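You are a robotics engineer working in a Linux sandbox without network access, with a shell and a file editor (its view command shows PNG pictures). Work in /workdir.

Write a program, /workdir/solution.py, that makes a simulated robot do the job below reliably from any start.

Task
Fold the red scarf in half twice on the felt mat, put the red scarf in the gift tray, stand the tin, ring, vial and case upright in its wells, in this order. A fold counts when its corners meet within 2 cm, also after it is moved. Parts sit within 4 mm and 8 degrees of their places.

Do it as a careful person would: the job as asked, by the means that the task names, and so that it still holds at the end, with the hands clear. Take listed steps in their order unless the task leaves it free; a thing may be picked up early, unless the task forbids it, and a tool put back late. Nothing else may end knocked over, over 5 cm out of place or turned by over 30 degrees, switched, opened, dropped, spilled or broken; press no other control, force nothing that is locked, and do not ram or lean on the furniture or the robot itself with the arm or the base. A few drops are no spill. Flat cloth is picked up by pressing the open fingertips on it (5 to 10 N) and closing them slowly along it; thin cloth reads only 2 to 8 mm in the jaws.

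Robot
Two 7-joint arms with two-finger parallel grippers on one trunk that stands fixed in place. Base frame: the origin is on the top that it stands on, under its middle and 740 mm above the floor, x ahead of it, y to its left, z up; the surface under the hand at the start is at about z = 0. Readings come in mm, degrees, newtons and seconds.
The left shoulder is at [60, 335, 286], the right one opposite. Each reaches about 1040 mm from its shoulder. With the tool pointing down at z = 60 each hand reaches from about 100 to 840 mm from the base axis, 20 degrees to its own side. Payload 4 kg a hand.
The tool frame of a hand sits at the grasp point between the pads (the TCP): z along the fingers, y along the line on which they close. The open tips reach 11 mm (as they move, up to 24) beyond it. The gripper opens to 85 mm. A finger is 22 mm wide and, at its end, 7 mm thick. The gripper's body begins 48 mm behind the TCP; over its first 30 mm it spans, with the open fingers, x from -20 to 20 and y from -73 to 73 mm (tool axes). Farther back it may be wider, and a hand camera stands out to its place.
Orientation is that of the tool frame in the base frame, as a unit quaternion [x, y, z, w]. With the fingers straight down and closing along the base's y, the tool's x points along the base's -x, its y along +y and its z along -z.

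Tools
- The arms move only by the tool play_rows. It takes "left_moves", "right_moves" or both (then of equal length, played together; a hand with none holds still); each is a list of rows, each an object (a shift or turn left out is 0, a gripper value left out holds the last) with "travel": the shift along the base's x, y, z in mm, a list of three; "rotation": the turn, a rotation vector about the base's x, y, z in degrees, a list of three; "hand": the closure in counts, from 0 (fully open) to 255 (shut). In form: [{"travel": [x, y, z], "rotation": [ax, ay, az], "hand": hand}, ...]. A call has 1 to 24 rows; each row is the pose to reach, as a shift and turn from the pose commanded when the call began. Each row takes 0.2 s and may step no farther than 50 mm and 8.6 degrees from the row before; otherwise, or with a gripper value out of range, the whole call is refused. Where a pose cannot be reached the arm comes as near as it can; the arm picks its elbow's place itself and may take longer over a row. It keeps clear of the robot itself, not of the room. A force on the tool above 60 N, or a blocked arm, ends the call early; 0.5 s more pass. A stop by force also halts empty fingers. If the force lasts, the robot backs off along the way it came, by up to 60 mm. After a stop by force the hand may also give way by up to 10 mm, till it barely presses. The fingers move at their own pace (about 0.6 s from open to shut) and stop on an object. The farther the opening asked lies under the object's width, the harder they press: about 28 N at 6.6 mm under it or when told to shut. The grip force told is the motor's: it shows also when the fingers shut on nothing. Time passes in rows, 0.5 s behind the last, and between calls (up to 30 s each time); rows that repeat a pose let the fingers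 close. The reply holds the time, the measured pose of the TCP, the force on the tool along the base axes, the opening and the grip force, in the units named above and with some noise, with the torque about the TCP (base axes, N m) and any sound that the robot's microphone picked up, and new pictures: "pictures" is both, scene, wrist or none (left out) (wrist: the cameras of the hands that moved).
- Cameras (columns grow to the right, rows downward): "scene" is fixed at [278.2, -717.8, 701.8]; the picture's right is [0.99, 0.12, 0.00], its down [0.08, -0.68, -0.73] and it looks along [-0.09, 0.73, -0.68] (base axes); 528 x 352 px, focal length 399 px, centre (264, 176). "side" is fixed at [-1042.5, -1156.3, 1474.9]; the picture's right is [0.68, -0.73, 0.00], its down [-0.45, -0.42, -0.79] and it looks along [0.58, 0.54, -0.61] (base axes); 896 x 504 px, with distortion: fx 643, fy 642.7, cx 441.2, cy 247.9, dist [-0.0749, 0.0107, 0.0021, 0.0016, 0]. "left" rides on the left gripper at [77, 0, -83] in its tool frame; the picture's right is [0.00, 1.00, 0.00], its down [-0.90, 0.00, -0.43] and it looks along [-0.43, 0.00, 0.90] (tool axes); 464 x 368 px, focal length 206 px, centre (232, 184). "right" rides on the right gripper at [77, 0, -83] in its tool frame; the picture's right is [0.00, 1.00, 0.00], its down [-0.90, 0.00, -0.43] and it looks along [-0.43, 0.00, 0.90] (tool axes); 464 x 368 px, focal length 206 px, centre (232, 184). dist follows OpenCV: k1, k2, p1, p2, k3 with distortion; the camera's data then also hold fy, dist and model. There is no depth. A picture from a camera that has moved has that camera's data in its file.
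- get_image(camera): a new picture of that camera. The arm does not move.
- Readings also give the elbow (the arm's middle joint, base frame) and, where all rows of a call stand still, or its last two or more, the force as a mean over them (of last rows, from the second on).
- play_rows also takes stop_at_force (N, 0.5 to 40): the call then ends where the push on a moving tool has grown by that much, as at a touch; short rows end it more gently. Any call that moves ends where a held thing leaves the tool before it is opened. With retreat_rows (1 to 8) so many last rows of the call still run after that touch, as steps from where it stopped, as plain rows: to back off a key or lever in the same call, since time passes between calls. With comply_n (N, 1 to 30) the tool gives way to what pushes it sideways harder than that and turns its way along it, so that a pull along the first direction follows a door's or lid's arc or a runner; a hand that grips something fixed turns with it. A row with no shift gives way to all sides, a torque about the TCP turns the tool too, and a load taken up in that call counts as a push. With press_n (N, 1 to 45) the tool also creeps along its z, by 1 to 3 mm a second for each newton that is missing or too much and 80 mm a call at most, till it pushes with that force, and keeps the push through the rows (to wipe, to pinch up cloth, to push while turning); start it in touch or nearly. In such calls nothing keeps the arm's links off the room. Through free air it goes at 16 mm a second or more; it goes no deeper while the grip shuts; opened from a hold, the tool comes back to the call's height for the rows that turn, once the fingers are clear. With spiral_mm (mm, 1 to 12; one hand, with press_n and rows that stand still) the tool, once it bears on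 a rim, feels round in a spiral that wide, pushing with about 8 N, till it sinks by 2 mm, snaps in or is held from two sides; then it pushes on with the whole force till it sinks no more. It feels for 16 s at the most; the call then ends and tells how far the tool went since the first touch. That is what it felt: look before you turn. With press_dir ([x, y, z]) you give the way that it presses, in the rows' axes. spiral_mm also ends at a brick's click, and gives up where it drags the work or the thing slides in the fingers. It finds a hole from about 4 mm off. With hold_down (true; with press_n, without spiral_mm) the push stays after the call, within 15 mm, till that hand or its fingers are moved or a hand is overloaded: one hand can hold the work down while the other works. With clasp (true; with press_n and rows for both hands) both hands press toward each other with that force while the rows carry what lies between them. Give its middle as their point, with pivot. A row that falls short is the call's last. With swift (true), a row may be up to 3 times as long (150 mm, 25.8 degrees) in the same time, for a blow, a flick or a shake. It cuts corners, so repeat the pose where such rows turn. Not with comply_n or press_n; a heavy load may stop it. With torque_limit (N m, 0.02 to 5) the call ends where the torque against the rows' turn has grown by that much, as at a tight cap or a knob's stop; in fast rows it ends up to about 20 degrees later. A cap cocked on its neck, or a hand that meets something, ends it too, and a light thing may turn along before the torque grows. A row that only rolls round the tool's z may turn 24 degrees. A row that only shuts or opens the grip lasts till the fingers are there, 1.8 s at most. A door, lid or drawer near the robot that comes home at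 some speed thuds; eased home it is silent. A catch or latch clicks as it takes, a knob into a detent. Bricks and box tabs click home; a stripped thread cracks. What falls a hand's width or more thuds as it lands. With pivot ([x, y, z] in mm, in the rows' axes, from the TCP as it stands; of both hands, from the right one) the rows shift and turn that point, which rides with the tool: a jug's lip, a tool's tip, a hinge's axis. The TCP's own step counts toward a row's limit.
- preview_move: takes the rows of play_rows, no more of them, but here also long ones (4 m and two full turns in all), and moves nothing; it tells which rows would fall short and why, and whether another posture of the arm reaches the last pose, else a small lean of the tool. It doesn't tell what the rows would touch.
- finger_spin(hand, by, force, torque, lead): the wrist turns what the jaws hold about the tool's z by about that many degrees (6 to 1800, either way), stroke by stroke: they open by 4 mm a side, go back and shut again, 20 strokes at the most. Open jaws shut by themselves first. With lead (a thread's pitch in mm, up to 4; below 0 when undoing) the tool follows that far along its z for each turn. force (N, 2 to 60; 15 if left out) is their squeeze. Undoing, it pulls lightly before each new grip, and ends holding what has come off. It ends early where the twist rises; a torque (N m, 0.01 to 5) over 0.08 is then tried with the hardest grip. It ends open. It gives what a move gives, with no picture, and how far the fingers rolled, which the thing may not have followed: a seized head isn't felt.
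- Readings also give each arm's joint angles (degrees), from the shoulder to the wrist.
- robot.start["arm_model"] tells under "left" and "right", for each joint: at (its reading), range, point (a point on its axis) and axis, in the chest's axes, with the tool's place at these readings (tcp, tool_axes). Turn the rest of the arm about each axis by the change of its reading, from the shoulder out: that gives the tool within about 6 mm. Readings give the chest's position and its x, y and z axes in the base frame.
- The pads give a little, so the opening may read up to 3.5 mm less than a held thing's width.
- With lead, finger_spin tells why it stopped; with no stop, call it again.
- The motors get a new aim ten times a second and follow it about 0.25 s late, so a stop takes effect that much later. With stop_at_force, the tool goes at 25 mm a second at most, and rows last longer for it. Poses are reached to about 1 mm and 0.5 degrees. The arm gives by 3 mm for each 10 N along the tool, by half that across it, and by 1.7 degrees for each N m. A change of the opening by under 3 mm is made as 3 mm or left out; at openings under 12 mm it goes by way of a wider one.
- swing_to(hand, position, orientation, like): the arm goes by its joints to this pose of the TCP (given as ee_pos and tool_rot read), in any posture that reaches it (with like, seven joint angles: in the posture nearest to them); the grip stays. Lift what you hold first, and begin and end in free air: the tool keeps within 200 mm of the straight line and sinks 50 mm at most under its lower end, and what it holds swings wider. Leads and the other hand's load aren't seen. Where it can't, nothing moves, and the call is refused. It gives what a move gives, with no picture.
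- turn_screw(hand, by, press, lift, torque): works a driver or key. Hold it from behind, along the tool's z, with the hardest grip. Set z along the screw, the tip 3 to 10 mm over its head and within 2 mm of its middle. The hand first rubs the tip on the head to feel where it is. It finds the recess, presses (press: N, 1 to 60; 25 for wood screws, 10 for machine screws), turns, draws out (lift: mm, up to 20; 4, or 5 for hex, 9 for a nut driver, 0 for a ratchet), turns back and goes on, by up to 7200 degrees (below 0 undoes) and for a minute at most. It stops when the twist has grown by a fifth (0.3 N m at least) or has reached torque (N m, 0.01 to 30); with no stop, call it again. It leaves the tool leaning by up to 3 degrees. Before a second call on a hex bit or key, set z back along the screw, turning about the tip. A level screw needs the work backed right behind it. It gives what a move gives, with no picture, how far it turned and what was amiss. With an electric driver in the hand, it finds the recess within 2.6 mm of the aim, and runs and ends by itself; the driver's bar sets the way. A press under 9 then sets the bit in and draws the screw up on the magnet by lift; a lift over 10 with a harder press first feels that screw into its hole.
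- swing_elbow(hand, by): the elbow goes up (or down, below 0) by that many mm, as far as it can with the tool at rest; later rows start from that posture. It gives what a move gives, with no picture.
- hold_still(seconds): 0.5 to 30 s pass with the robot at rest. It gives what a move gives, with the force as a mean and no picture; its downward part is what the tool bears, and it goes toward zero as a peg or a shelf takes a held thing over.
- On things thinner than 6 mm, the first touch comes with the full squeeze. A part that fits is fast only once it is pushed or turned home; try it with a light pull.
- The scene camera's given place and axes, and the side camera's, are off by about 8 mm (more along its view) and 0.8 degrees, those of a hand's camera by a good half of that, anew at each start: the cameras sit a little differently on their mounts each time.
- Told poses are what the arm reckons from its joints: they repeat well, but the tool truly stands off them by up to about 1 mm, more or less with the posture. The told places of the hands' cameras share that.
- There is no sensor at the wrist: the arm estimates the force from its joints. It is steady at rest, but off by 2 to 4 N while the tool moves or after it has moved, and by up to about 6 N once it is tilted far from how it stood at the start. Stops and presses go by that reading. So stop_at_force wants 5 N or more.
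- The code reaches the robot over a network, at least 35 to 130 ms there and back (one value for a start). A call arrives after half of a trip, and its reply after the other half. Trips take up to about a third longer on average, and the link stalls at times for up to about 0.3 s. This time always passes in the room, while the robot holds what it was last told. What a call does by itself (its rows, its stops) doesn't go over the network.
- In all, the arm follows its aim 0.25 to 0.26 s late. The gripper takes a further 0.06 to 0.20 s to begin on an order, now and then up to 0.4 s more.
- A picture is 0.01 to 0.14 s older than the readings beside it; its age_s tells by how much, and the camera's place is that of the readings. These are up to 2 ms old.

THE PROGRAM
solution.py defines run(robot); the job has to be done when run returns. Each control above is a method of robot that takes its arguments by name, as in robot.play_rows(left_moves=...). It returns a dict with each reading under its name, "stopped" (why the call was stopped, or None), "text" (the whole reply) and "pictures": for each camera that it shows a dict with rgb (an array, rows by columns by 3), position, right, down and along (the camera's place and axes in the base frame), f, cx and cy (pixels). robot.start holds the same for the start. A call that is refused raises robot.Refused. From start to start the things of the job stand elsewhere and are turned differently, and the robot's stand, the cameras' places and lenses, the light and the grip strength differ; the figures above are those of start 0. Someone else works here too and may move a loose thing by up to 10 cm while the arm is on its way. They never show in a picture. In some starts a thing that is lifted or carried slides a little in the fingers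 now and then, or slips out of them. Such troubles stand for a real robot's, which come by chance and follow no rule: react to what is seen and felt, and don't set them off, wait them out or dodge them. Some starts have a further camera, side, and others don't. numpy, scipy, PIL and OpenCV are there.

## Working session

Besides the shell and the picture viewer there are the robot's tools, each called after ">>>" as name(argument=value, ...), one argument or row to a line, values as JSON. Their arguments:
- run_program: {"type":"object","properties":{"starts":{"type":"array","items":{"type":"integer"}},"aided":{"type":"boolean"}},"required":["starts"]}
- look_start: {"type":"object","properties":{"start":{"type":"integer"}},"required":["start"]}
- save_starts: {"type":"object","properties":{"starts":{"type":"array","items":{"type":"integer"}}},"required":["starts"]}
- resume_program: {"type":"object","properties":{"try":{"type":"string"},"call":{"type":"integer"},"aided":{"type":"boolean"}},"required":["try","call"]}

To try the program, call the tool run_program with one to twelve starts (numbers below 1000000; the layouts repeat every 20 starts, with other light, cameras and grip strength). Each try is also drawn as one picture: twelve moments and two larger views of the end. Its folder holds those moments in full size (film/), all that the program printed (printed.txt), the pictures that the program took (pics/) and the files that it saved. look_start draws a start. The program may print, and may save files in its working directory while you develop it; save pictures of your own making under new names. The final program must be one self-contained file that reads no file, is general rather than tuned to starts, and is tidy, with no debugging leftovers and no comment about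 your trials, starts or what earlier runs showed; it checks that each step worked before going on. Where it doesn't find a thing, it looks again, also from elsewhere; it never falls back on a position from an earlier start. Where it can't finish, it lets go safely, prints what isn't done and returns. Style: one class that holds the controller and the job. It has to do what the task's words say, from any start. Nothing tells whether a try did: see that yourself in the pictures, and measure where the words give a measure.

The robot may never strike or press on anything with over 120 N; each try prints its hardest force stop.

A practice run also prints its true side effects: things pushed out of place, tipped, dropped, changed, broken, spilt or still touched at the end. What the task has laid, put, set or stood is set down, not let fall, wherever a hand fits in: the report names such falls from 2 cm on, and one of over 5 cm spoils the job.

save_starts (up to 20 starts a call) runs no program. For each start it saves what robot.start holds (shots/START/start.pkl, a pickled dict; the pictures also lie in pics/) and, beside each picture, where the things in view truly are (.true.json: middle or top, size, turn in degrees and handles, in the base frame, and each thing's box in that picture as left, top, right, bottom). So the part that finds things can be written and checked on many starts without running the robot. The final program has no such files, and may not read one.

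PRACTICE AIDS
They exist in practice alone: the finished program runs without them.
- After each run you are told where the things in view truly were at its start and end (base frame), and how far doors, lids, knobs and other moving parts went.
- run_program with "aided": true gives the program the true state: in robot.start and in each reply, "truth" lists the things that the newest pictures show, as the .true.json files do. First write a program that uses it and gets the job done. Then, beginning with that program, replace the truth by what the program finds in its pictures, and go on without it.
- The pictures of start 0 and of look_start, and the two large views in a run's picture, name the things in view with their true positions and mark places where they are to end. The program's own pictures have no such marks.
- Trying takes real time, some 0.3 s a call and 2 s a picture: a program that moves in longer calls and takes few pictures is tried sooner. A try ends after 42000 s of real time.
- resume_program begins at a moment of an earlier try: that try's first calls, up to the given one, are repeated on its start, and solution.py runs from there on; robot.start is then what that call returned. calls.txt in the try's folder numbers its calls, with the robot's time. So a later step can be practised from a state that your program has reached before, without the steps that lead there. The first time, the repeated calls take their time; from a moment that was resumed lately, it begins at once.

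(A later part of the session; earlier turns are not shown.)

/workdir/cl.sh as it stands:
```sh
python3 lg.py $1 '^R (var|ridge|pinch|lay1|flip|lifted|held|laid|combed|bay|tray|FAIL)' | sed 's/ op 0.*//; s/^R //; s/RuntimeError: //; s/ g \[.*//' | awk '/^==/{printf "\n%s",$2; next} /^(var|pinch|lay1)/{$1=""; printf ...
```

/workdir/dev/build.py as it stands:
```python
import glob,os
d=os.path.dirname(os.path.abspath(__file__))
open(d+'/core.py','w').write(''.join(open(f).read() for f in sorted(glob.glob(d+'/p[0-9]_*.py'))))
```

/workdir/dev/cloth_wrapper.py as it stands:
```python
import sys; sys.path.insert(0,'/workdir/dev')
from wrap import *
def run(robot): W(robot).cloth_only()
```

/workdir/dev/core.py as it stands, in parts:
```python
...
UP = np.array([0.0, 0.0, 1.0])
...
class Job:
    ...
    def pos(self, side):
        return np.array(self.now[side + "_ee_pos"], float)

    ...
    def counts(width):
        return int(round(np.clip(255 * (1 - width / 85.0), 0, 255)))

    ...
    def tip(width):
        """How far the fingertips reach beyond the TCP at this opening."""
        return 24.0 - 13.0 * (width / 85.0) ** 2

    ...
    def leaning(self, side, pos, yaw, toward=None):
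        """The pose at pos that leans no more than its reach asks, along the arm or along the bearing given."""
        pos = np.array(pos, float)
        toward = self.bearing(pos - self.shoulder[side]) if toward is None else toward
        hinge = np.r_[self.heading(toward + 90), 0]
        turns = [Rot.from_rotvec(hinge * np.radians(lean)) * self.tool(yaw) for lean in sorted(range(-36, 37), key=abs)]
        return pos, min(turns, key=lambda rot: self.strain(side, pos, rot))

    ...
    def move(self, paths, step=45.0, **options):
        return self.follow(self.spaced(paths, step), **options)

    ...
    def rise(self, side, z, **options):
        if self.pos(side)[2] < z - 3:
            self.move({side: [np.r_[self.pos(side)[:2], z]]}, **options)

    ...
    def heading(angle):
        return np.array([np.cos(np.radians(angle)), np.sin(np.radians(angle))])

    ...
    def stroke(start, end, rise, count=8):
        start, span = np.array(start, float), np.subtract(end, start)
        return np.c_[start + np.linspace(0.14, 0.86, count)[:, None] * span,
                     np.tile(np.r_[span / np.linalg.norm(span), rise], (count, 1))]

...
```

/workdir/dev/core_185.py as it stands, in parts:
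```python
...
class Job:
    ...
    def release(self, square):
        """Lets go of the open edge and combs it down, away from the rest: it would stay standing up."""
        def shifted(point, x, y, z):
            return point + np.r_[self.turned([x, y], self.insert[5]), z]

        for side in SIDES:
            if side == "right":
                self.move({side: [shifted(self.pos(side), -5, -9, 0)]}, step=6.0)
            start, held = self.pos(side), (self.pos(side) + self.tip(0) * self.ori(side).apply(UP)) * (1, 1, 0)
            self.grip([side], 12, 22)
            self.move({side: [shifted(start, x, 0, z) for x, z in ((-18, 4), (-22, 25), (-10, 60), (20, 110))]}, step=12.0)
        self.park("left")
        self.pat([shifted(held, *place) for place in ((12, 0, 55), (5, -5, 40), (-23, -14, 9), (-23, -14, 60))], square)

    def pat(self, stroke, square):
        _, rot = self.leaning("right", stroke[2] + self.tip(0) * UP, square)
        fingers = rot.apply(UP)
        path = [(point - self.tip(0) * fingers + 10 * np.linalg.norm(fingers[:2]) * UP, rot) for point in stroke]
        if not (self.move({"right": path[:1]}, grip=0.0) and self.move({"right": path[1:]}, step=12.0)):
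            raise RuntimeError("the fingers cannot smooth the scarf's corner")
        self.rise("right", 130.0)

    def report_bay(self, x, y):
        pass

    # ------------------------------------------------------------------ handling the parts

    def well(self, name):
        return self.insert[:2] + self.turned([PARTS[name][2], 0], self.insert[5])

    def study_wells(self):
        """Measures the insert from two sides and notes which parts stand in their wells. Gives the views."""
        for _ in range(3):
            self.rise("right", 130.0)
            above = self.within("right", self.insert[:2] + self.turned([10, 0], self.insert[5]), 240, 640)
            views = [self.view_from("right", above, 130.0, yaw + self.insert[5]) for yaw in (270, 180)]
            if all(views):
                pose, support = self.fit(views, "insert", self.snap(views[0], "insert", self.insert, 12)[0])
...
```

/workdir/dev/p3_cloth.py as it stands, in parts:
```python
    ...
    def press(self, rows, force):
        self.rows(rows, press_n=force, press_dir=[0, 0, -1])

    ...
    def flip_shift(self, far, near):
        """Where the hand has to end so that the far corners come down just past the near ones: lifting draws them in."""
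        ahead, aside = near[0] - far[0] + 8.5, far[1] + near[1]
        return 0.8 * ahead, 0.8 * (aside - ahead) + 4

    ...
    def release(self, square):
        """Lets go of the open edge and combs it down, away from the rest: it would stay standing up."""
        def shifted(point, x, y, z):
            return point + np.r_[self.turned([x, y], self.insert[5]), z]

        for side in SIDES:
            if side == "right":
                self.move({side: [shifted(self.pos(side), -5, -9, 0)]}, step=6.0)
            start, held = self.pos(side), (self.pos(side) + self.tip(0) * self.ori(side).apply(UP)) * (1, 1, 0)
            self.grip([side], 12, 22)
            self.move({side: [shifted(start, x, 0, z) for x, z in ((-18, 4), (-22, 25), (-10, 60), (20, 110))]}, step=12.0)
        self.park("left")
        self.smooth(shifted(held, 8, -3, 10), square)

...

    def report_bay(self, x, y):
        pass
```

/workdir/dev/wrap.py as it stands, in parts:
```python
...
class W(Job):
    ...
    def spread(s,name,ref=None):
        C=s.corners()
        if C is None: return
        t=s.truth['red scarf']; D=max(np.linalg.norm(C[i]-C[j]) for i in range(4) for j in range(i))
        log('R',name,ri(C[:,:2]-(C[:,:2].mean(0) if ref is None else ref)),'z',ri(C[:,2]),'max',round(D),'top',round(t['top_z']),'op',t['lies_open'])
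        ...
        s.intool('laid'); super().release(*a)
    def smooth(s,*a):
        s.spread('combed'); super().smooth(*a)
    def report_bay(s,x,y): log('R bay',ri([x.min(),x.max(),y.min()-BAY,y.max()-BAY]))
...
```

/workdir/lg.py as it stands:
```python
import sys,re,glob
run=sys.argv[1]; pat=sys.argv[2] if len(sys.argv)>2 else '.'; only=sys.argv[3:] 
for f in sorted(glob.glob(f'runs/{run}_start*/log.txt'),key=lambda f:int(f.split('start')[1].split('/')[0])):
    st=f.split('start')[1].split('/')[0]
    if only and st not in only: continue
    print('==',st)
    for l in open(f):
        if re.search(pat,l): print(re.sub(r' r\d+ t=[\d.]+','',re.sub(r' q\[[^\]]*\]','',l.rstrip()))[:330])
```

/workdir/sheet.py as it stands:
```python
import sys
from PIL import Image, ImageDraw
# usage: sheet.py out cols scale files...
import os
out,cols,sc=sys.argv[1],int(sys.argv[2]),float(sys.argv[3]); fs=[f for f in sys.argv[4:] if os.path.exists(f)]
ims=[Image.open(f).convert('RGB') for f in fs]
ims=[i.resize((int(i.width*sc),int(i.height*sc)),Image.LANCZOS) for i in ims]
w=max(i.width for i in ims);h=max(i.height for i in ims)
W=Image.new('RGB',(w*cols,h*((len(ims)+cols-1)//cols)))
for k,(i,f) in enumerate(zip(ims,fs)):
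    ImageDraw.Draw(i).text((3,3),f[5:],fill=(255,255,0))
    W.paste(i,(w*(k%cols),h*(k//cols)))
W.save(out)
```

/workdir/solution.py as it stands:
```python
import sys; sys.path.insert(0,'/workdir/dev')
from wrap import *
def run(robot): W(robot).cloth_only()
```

```bash
cd /workdir && sh cl.sh 204 | cut -c1-170; sh cl.sh 185 | grep -E "^start|^[0-9]|held|laid|tray" | cut -c1-170
```

```text
120 33.4 33.7; l4.1 r3.6 [1.5, 1.5]; [160,158,160,159] d [1,1] [-2,2];
   flip [-173,-1] [[1,1],[0,13],[2,11],[0,5]] z [4,3,4,4] max 12 top 28
   lifted 0.00 w2.1 [[-5,5],[-3,8],[-4,5],[-10,3]] z [15,10,12,17] max 11 top 106
   held [[28,4],[27,6],[29,3],[22,1]] max 7 w 2.1 2.1 mid [-15,61,-36]
   laid [[24,3],[27,6],[29,2],[21,1]] max 14 w 2.1 2.1 mid [51,-5,-24]
   combed [[6,-2],[0,-2],[-4,-2],[-2,4]] z [18,6,7,10] max 14 top 39 bay [-72,85,-92,91]
   tray [[17,-2],[-7,-1],[-9,-1],[0,3]] z [18,5,6,11] max 29 top 38
122 21.7 21.7; l5.8 r4.7 [1.5, 1.5]; [161,152,158,162] d [-1,1] [-6,1];
   flip [-170,1] [[-2,2],[-1,14],[1,11],[-3,7]] z [4,3,3,4] max 12 top 29
   lifted 0.00 w2.0 [[-9,4],[-5,14],[-4,10],[-13,9]] z [16,3,4,15] max 17 top 101
   held [[27,2],[23,12],[32,9],[22,8]] max 11 w 2.0 2.0 mid [-17,64,-36]
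   laid [[24,4],[25,12],[31,11],[21,9]] max 10 w 2.0 2.0 mid [51,-6,-23]
   combed [[-1,1],[-4,1],[3,-6],[2,3]] z [37,26,30,32] max 11 top 39 bay [-77,83,-97,82]
   tray [[20,-6],[-8,3],[-4,-3],[-8,6]] z [20,7,15,18] max 33 top 40
123 16.7 16.9; l6.4 r2.2 r1.1 r2.8 [1.7, 1.7]; [160,143,153,162] d [-2,1] [-10,2];
   flip [-167,2] [[0,1],[-7,9],[0,7],[-1,7]] z [9,3,4,9] max 12 top 26
   lifted 0.02 w2.3 [[-8,9],[-24,5],[-20,-1],[-13,8]] z [15,3,8,16] max 20 top 110
   held [[33,11],[14,11],[30,10],[30,18]] max 20 w 2.3 2.1 mid [-12,66,-33]
   laid [[32,11],[13,10],[26,8],[29,17]] max 20 w 2.3 2.1 mid [60,2,-24]
   combed [[8,-8],[-8,10],[-8,0],[8,-2]] z [22,17,17,19] max 26 top 46 bay [-71,107,-88,112]
   tray [[12,-7],[-12,11],[-9,-1],[9,-2]] z [13,12,13,11] max 30 top 46
124 26.2 23.3; l5.7 r6.0 [1.7, 1.7]; [149,152,156,155] d [-6,6] [-4,6];
   flip [-178,-2] [[-1,2],[-8,6],[-8,0],[-5,6]] z [5,3,4,4] max 8 top 28
   lifted 0.08 w2.3 [[-17,7],[-13,5],[-22,-5],[-21,9]] z [11,9,15,11] max 15 top 114
   held [[23,7],[23,4],[22,-3],[18,8]] max 12 w 2.3 2.0 mid [-14,62,-33]
   laid [[25,9],[23,4],[20,-3],[17,8]] max 13 w 2.0 2.0 mid [50,-2,-21]
   combed [[11,-4],[-10,0],[-6,2],[5,3]] z [31,24,37,29] max 22 top 48 bay [-75,90,-89,96]
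   tray [[16,-2],[-8,0],[-10,0],[3,2]] z [8,5,5,9] max 26 top 45
126 24.9 26.3; l6.3 r4.9 [1.6, 1.6]; [161,159,161,163] d [-2,3] [-2,3];
   flip [-176,-2] [[-4,1],[-2,10],[0,7],[-5,3]] z [5,4,4,4] max 9 top 27
   lifted 0.00 w2.0 [[-12,4],[-6,7],[-6,4],[-19,3]] z [20,17,18,21] max 14 top 121
   held [[22,0],[26,4],[26,-1],[16,1]] max 10 w 2.0 2.0 mid [-17,60,-34]
   laid [[22,1],[25,5],[26,-1],[15,2]] max 13 w 2.0 2.0 mid [54,-1,-23]
   combed [[0,2],[1,-4],[-2,-4],[0,7]] z [14,5,13,13] max 14 top 39 bay [-74,91,-93,96]
   tray [[20,-4],[-11,0],[-14,0],[4,6]] z [9,4,8,11] max 34 top 39
127 25.6 25.0; l4.1 r6.7 [1.7, 1.7]; [149,159,156,156] d [-7,8] [3,8];
   flip [-176,-1] [[1,4],[-5,5],[-7,-3],[-5,11]] z [5,3,4,4] max 14 top 28
   lifted 0.02 w1.9 [[-7,17],[-5,4],[-10,-4],[-12,19]] z [12,15,21,13] max 24 top 106
   held [[22,13],[31,3],[27,-6],[20,13]] max 22 w 1.9 1.9 mid [-17,59,-35]
   laid [[29,16],[31,4],[23,-5],[21,14]] max 23 w 1.9 1.9 mid [49,-5,-23]
   combed [[17,-3],[-11,-4],[-14,1],[9,5]] z [28,4,15,20] max 37 top 37 bay [-78,88,-94,91]
   tray [[17,-3],[-11,-4],[-15,1],[8,6]] z [14,5,4,8] max 34 top 35
129 27.3 30.4; l5.8 r5.7 [1.5, 1.5]; [158,160,159,161] d [-3,5] [1,5];
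   flip [-176,-2] [[1,0],[-2,10],[-3,5],[-5,0]] z [3,3,4,4] max 10 top 27
   lifted 0.00 w2.1 [[-6,3],[-8,5],[-10,0],[-14,1]] z [15,15,18,20] max 10 top 107
   held [[30,5],[25,5],[28,-1],[23,1]] max 11 w 2.1 2.1 mid [-17,61,-37]
   laid [[30,5],[24,6],[25,-1],[22,1]] max 10 w 2.1 2.1 mid [49,-1,-24]
   combed [[2,-4],[1,0],[-2,-1],[0,5]] z [22,6,15,18] max 17 top 33 bay [-97,71,-93,90]
   tray [[0,-5],[3,1],[-1,0],[-3,3]] z [18,5,5,13] max 15 top 32
132 25.7 23.3; l4.6 r6.2 [1.7, 1.7]; [159,148,159,162] d [-3,1] [-11,1];
   flip [-176,-1] [[0,1],[-7,11],[0,10],[-1,3]] z [4,3,4,4] max 12 top 35
   lifted 0.00 w2.0 [[-7,5],[-12,7],[-7,5],[-13,4]] z [14,11,11,14] max 7 top 111
   held [[26,4],[21,6],[23,1],[23,2]] max 15 w 2.0 2.0 mid [-14,64,-34]
   laid [[22,3],[21,7],[22,1],[21,9]] max 15 w 2.0 2.0 mid [53,0,-23]
   combed [[7,-3],[-3,2],[-4,-1],[0,2]] z [29,23,25,21] max 13 top 36 bay [-104,68,-127,89]
   tray [[7,-21],[-3,16],[-3,11],[-2,-7]] z [35,8,13,8] max 47 top 39
   FAIL the scarf does not lie inside the tray's bay
133 23.4 23.0; l6.6 r6.2 [1.6, 1.6]; [161,159,159,160] d [1,0] [0,4];
   flip [-173,-3] [[-1,17],[2,9],[2,4],[-10,0]] z [9,5,5,5] max 20 top 30
   lifted 0.01 w2.0 [[-9,13],[-7,8],[-7,3],[-20,2]] z [11,8,9,12] max 16 top 110
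   held [[18,19],[18,9],[27,5],[18,6]] max 23 w 2.0 2.0 mid [-17,62,-36]
   laid [[20,21],[18,9],[28,9],[18,7]] max 22 w 2.0 2.0 mid [53,-2,-24]
   combed [[20,-2],[-13,5],[-3,-6],[-3,3]] z [20,24,25,24] max 34 top 42 bay [-77,98,-89,109]
   tray [[24,-1],[-16,3],[-4,-6],[-5,4]] z [12,11,13,16] max 40 top 42
136 34.4 34.4; l7.0 r5.5 [1.6, 1.6]; [161,159,161,163] d [-2,4] [-2,4];
   flip [-172,-3] [[0,2],[0,13],[1,9],[-3,5]] z [4,3,4,4] max 11 top 27
   lifted 0.00 w1.9 [[-1,10],[3,11],[1,6],[-5,10]] z [13,11,14,15] max 9 top 111
   held [[27,12],[28,9],[31,4],[24,9]] max 9 w 1.9 1.9 mid [-19,61,-38]
   laid [[29,13],[29,8],[30,4],[24,9]] max 9 w 1.9 1.9 mid [51,-4,-23]
   combed [[6,-2],[-4,1],[-4,-3],[2,4]] z [17,22,23,19] max 13 top 45 bay [-86,70,-94,86]
   tray [[7,-1],[-3,2],[-4,-1],[1,0]] z [11,4,6,10] max 13 top 42
138 30.1 32.3; l2.7 r5.7 [1.6, 1.6]; [160,161,162,161] d [-1,3] [-1,3];
   flip [-176,-1] [[-1,1],[1,9],[1,5],[-4,3]] z [5,3,4,4] max 8 top 25
   lifted 0.02 w1.9 [[-13,4],[-5,5],[-9,-1],[-17,4]] z [11,7,10,12] max 13 top 107
   held [[27,10],[28,9],[31,4],[22,9]] max 9 w 1.9 1.9 mid [-16,62,-38]
   laid [[23,12],[22,7],[29,4],[20,8]] max 11 w 1.6 1.9 mid [50,-4,-24]
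   combed [[9,0],[-10,2],[-4,-4],[5,2]] z [29,19,35,30] max 22 top 39 bay [-86,82,-90,90]
   tray [[4,-1],[-4,1],[-4,-3],[4,2]] z [25,14,24,19] max 14 top 38
139 34.7 32.1; l6.7 r6.5 [1.6, 1.6]; [158,148,160,159] d [-1,-1] [-12,0];
   flip [-180,5] [[-1,1],[-10,9],[-5,6],[-3,1]] z [7,3,4,6] max 13 top 39
   lifted 0.01 w1.9 [[-7,5],[-18,6],[-17,2],[-20,1]] z [13,12,13,16] max 14 top 111
   held [[25,1],[20,8],[23,0],[20,1]] max 8 w 1.9 1.9 mid [-14,61,-34]
   laid [[25,2],[20,8],[22,2],[19,2]] max 7 w 1.9 1.9 mid [46,0,-21]
   combed [[6,-5],[-3,4],[-6,0],[3,1]] z [17,11,14,16] max 14 top 47 bay [-75,81,-92,87]
   tray [[2,-3],[-4,4],[-6,0],[6,-1]] z [5,4,5,5] max 12 top 47
81 27.4 27.8; l5.9 r3.5 [1.6, 1.6]; [157,159,159,159] d [-2,5] [0,6];
   held [[26,-8],[30,1],[27,-8],[20,-11]] max 16 w 1.9 1.9 mid [-17,56,-34]
   laid [[24,-9],[31,0],[26,-8],[17,-8]] max 16 w 1.9 1.9 mid [47,-5,-23]
   tray [[4,-4],[-1,-4],[-1,0],[-2,9]] z [17,5,5,9] max 16 top 34
82 30.6 32.6; l8.2 r5.1 [1.5, 1.5]; [149,155,158,154] d [-5,4] [-3,4];
   held [[31,13],[26,9],[21,3],[20,8]] max 14 w 2.0 2.0 mid [-14,62,-35]
   laid [[31,13],[25,9],[20,3],[19,9]] max 16 w 2.0 2.0 mid [50,0,-23]
   tray [[6,-7],[-3,0],[-5,4],[1,4]] z [26,19,29,23] max 16 top 40
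83 32.7 33.5; l5.6 r5.2 [1.6, 1.6]; [153,159,160,161] d [-8,6] [-1,5];
   held [[26,-1],[15,10],[29,10],[15,0]] max 17 w 1.9 1.9 mid [-19,64,-33]
   laid [[24,0],[16,11],[25,10],[13,1]] max 15 w 1.9 1.9 mid [60,1,-24]
   tray [[-4,-4],[4,4],[3,-6],[-4,6]] z [19,6,7,12] max 17 top 37
84 26.6 26.9; l19.8 r5.2 [1.6, 1.6]; [147,159,160,154] d [-7,6] [-1,5];
   held [[28,1],[22,6],[21,-3],[22,0]] max 9 w 2.0 2.0 mid [-17,62,-34]
   laid [[27,1],[23,6],[19,-2],[20,0]] max 9 w 2.0 2.0 mid [51,-2,-22]
   tray [[8,-7],[-3,1],[-5,4],[0,3]] z [22,14,26,24] max 17 top 46
85 31.4 31.3; l8.3 r4.8 [1.6, 1.6]; [148,145,149,156] d [-8,6] [-4,6];
   tray [[-5,-2],[2,2],[0,-4],[2,4]] z [4,3,4,4] max 9 top 109
86 27.0 24.8; l6.2 r5.6 [1.6, 1.6]; [159,159,159,160] d [-1,4] [0,3];
   held [[21,0],[21,13],[27,9],[16,1]] max 14 w 2.0 2.0 mid [-20,64,-35]
   laid [[18,3],[18,12],[23,11],[14,3]] max 12 w 2.0 2.0 mid [55,1,-25]
   tray [[-6,0],[2,2],[6,-5],[-2,2]] z [20,11,13,15] max 15 top 34
87 30.0 31.0; l6.1 r4.3 [1.6, 1.6]; [158,159,160,163] d [-5,5] [-1,5];
   held [[31,4],[27,10],[30,4],[28,3]] max 9 w 2.0 2.0 mid [-19,60,-37]
   laid [[31,3],[27,11],[29,5],[27,3]] max 10 w 2.0 2.0 mid [57,-4,-25]
   tray [[1,-4],[1,2],[-1,0],[-1,2]] z [28,19,24,24] max 11 top 38
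89 29.5 27.1; l6.5 r6.0 [1.8, 1.8]; [148,162,161,157] d [-9,7] [1,7];
   held [[25,2],[21,12],[28,7],[19,7]] max 10 w 2.1 2.1 mid [-17,65,-35]
   laid [[24,2],[16,11],[25,7],[17,7]] max 12 w 2.1 2.1 mid [55,-1,-24]
   tray [[-8,-2],[2,4],[4,-4],[2,2]] z [33,19,25,23] max 19 top 34
92 35.4 36.0; l5.9 r6.0 [1.4, 1.4]; [147,162,160,157] d [-10,7] [2,7];
   held [[25,-6],[23,5],[26,-2],[22,-4]] max 16 w 2.2 2.2 mid [-18,61,-37]
   laid [[21,-5],[25,6],[24,-2],[11,0]] max 16 w 2.2 2.2 mid [46,1,-24]
   tray [[5,-4],[-3,-2],[-4,-3],[2,9]] z [28,9,16,28] max 23 top 35
94 17.7 20.9; l6.2 r7.2 [1.7, 1.7]; [159,161,160,161] d [-2,4] [1,4];
   held [[25,-5],[26,2],[29,-2],[25,4]] max 8 w 2.0 2.0 mid [-19,57,-39]
   laid [[22,-1],[26,4],[26,-2],[22,4]] max 7 w 2.0 2.0 mid [46,1,-24]
   tray [[1,0],[-5,0],[0,-3],[5,2]] z [28,21,29,23] max 10 top 37
96 33.1 29.9; l7.8 r4.2 [1.5, 1.5]; [148,160,160,158] d [-10,6] [0,5];
   held [[27,1],[27,10],[27,2],[23,4]] max 9 w 1.5 1.9 mid [-16,62,-38]
   laid [[26,3],[27,11],[26,3],[23,6]] max 8 w 1.5 1.9 mid [53,-5,-24]
   tray [[0,-2],[-2,0],[-2,0],[2,2]] z [28,14,25,22] max 14 top 42
98 25.2 28.7; l3.5 r5.7 [1.7, 1.7]; [162,155,159,161] d [1,1] [-4,1];
   held [[28,1],[28,7],[24,1],[24,4]] max 7 w 2.0 2.0 mid [-17,63,-35]
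   laid [[28,2],[27,8],[24,2],[24,3]] max 9 w 2.0 2.0 mid [48,-4,-23]
   tray [[4,-3],[0,-1],[-5,3],[1,2]] z [19,8,12,13] max 13 top 38
```

```bash
cd /workdir && ls runs | tail -15; ls runs/185_start92 | head -80; ls runs/185_start92/film
```

```text
201_start115
202_start100
203_start104
204_start120
204_start122
204_start123
204_start124
204_start126
204_start127
204_start129
204_start132
204_start133
204_start136
204_start138
204_start139
calls.txt
film
film.png
log.txt
pics
printed.txt
solution.py
v006_survey_left.pkl
v006_survey_left.png
v007_survey_right.pkl
v007_survey_right.png
v010_study_scarf_left.pkl
v010_study_scarf_left.png
v012_study_scarf_left.pkl
v012_study_scarf_left.png
v014_study_scarf_left.pkl
v014_study_scarf_left.png
v016_study_scarf_left.pkl
v016_study_scarf_left.png
v019_study_scarf_right.pkl
v019_study_scarf_right.png
v021_study_scarf_right.pkl
v021_study_scarf_right.png
v023_study_scarf_right.pkl
v023_study_scarf_right.png
v025_study_scarf_right.pkl
v025_study_scarf_right.png
v033_ridge_left.pkl
v033_ridge_left.png
v034_ridge_right.pkl
v034_ridge_right.png
v043_outline_from_right.pkl
v043_outline_from_right.png
v054_outline_from_right.pkl
v054_outline_from_right.png
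v062_raise_edge_right.pkl
v062_raise_edge_right.png
v075_pat_right.pkl
v075_pat_right.png
v080_stow_scarf_right.pkl
v080_stow_scarf_right.png
00_0s.png
01_17s.png
02_30s.png
03_46s.png
04_61s.png
05_78s.png
06_96s.png
07_108s.png
08_124s.png
09_142s.png
10_163s.png
11_177s.png
```

```bash
cd /workdir && python3 sheet.py /tmp/a.png 4 1 runs/185_start92/v080*.png runs/185_start89/v*stow_scarf_right.png runs/185_start87/v*stow_scarf_right.png runs/185_start81/v*stow_scarf_right.png runs/204_start133/v*stow_scarf_right.png runs/204_start127/v*stow_scarf_right.png runs/204_start139/v*stow_scarf_right.png runs/204_start136/v*stow_scarf_right.png
```

```text
(no output)
```

View /tmp/a.png

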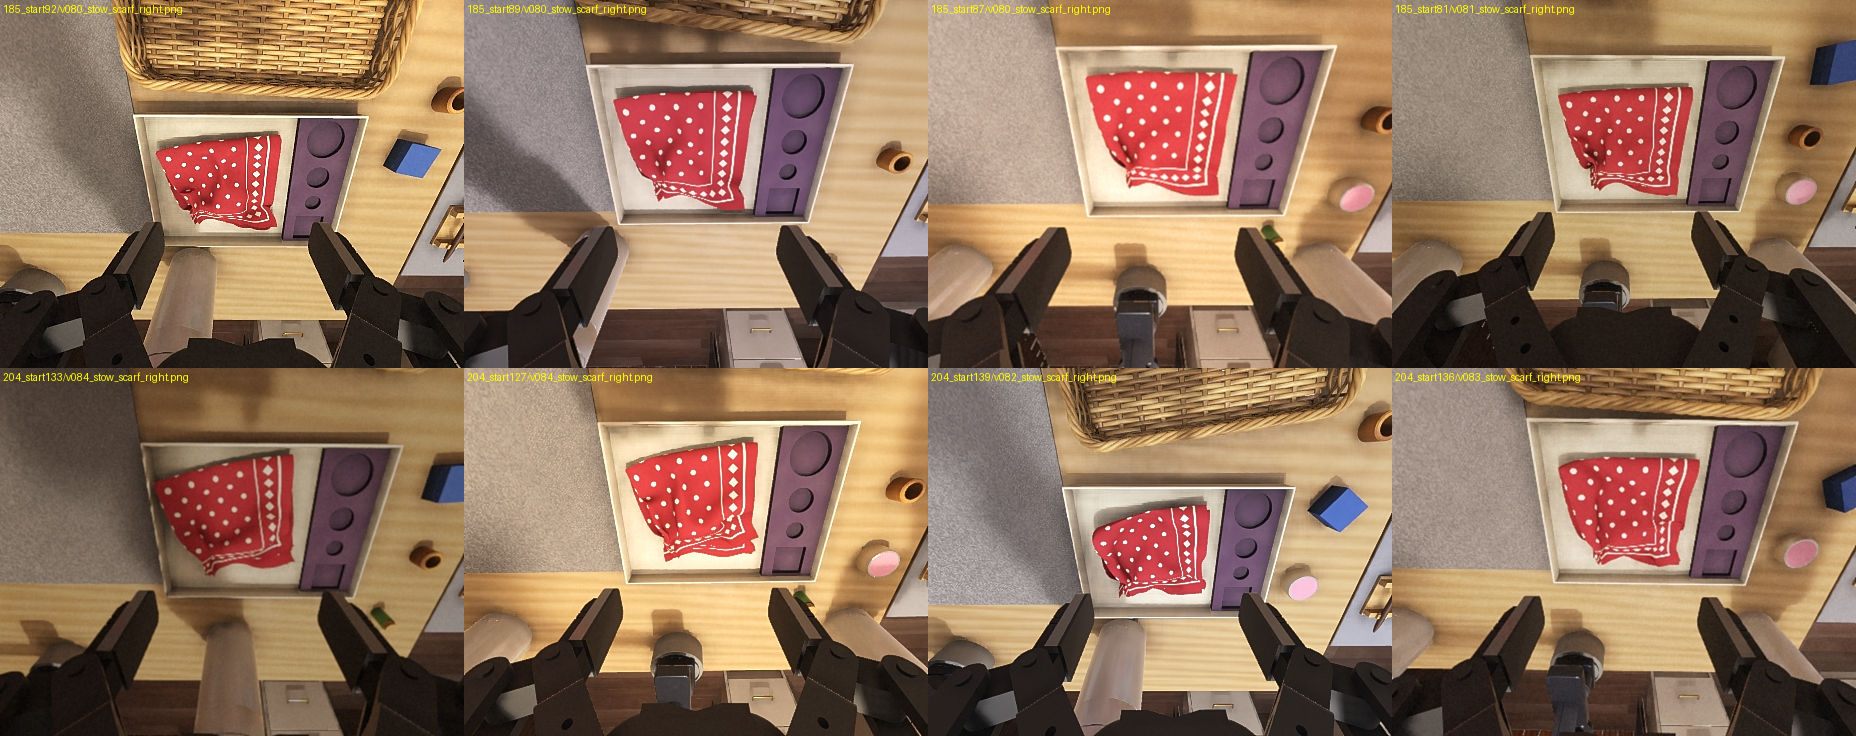

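```bash
cd /workdir && python3 - <<'E'
import re
p='dev/p3_cloth.py'; s=open(p).read()
s=s.replace("0.8 * (aside - ahead) + 4","0.8 * (aside - ahead)")
old=s[s.index("        self.smooth(shifted(held, 8, -3, 10), square)"):s.index("    def report_bay")]
new='''        self.pat([shifted(held, *place) for place in ((12, 0, 55), (5, -5, 40), (-23, -14, 9), (-23, -14, 60))], square)
        self.smooth(shifted(held, 8, -3, 10), square)

    def pat(self, stroke, square):
        _, rot = self.leaning("right", stroke[2] + self.tip(0) * UP, square)
        fingers = rot.apply(UP)
        path = [(point - self.tip(0) * fingers + 10 * np.linalg.norm(fingers[:2]) * UP, rot) for point in stroke]
        if not (self.move({"right": path[:1]}, grip=0.0) and self.move({"right": path[1:]}, step=12.0)):
            raise RuntimeError("the fingers cannot smooth the scarf's corner")

    def smooth(self, point, square):
        """Pins the scarf down by its open corner with one fingertip and strokes the corner flat with the other."""
        _, rot = self.leaning("right", point + self.tip(0) * UP, square, toward=square)
        fingers, ahead = rot.apply(UP), np.r_[self.heading(square - 90), 0]
        down = point - self.tip(0) * fingers + 10 * np.linalg.norm(fingers[:2]) * UP
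        if not (self.move({"right": [(down + 12 * ahead + 45 * UP, rot)]}, grip=0.0)
                and self.move({"right": [down + 5 * ahead + 20 * UP, down]}, step=8.0)):
            raise RuntimeError("the fingers cannot smooth the scarf's corner")
        self.press({"right": [{}] * 4}, 4.0)
        self.press({"right": [{"hand": self.counts(w), "travel": (fingers * (self.tip(0) - self.tip(w)) - ahead * w / 2).tolist()}
                              for w in np.linspace(0, 42, 7)[1:]]}, 4.0)
        self.move({"right": [self.pos("right") + 50 * UP]}, step=12.0)
        self.rise("right", 130.0)

'''
s=s.replace(old,new); open(p,'w').write(s)
p='dev/wrap.py'; s=open(p).read()
s=s.replace("""    def smooth(s,*a):
        s.spread('combed'); super().smooth(*a)""","""    def pat(s,*a):
        s.spread('combed'); super().pat(*a)
    def smooth(s,*a):
        s.spread('patted'); super().smooth(*a)""")
open(p,'w').write(s)
E
sed -i 's/combed|bay/combed|patted|bay/' cl.sh; python3 dev/build.py; cp dev/cloth_wrapper.py solution.py
```

```text
(no output)
```

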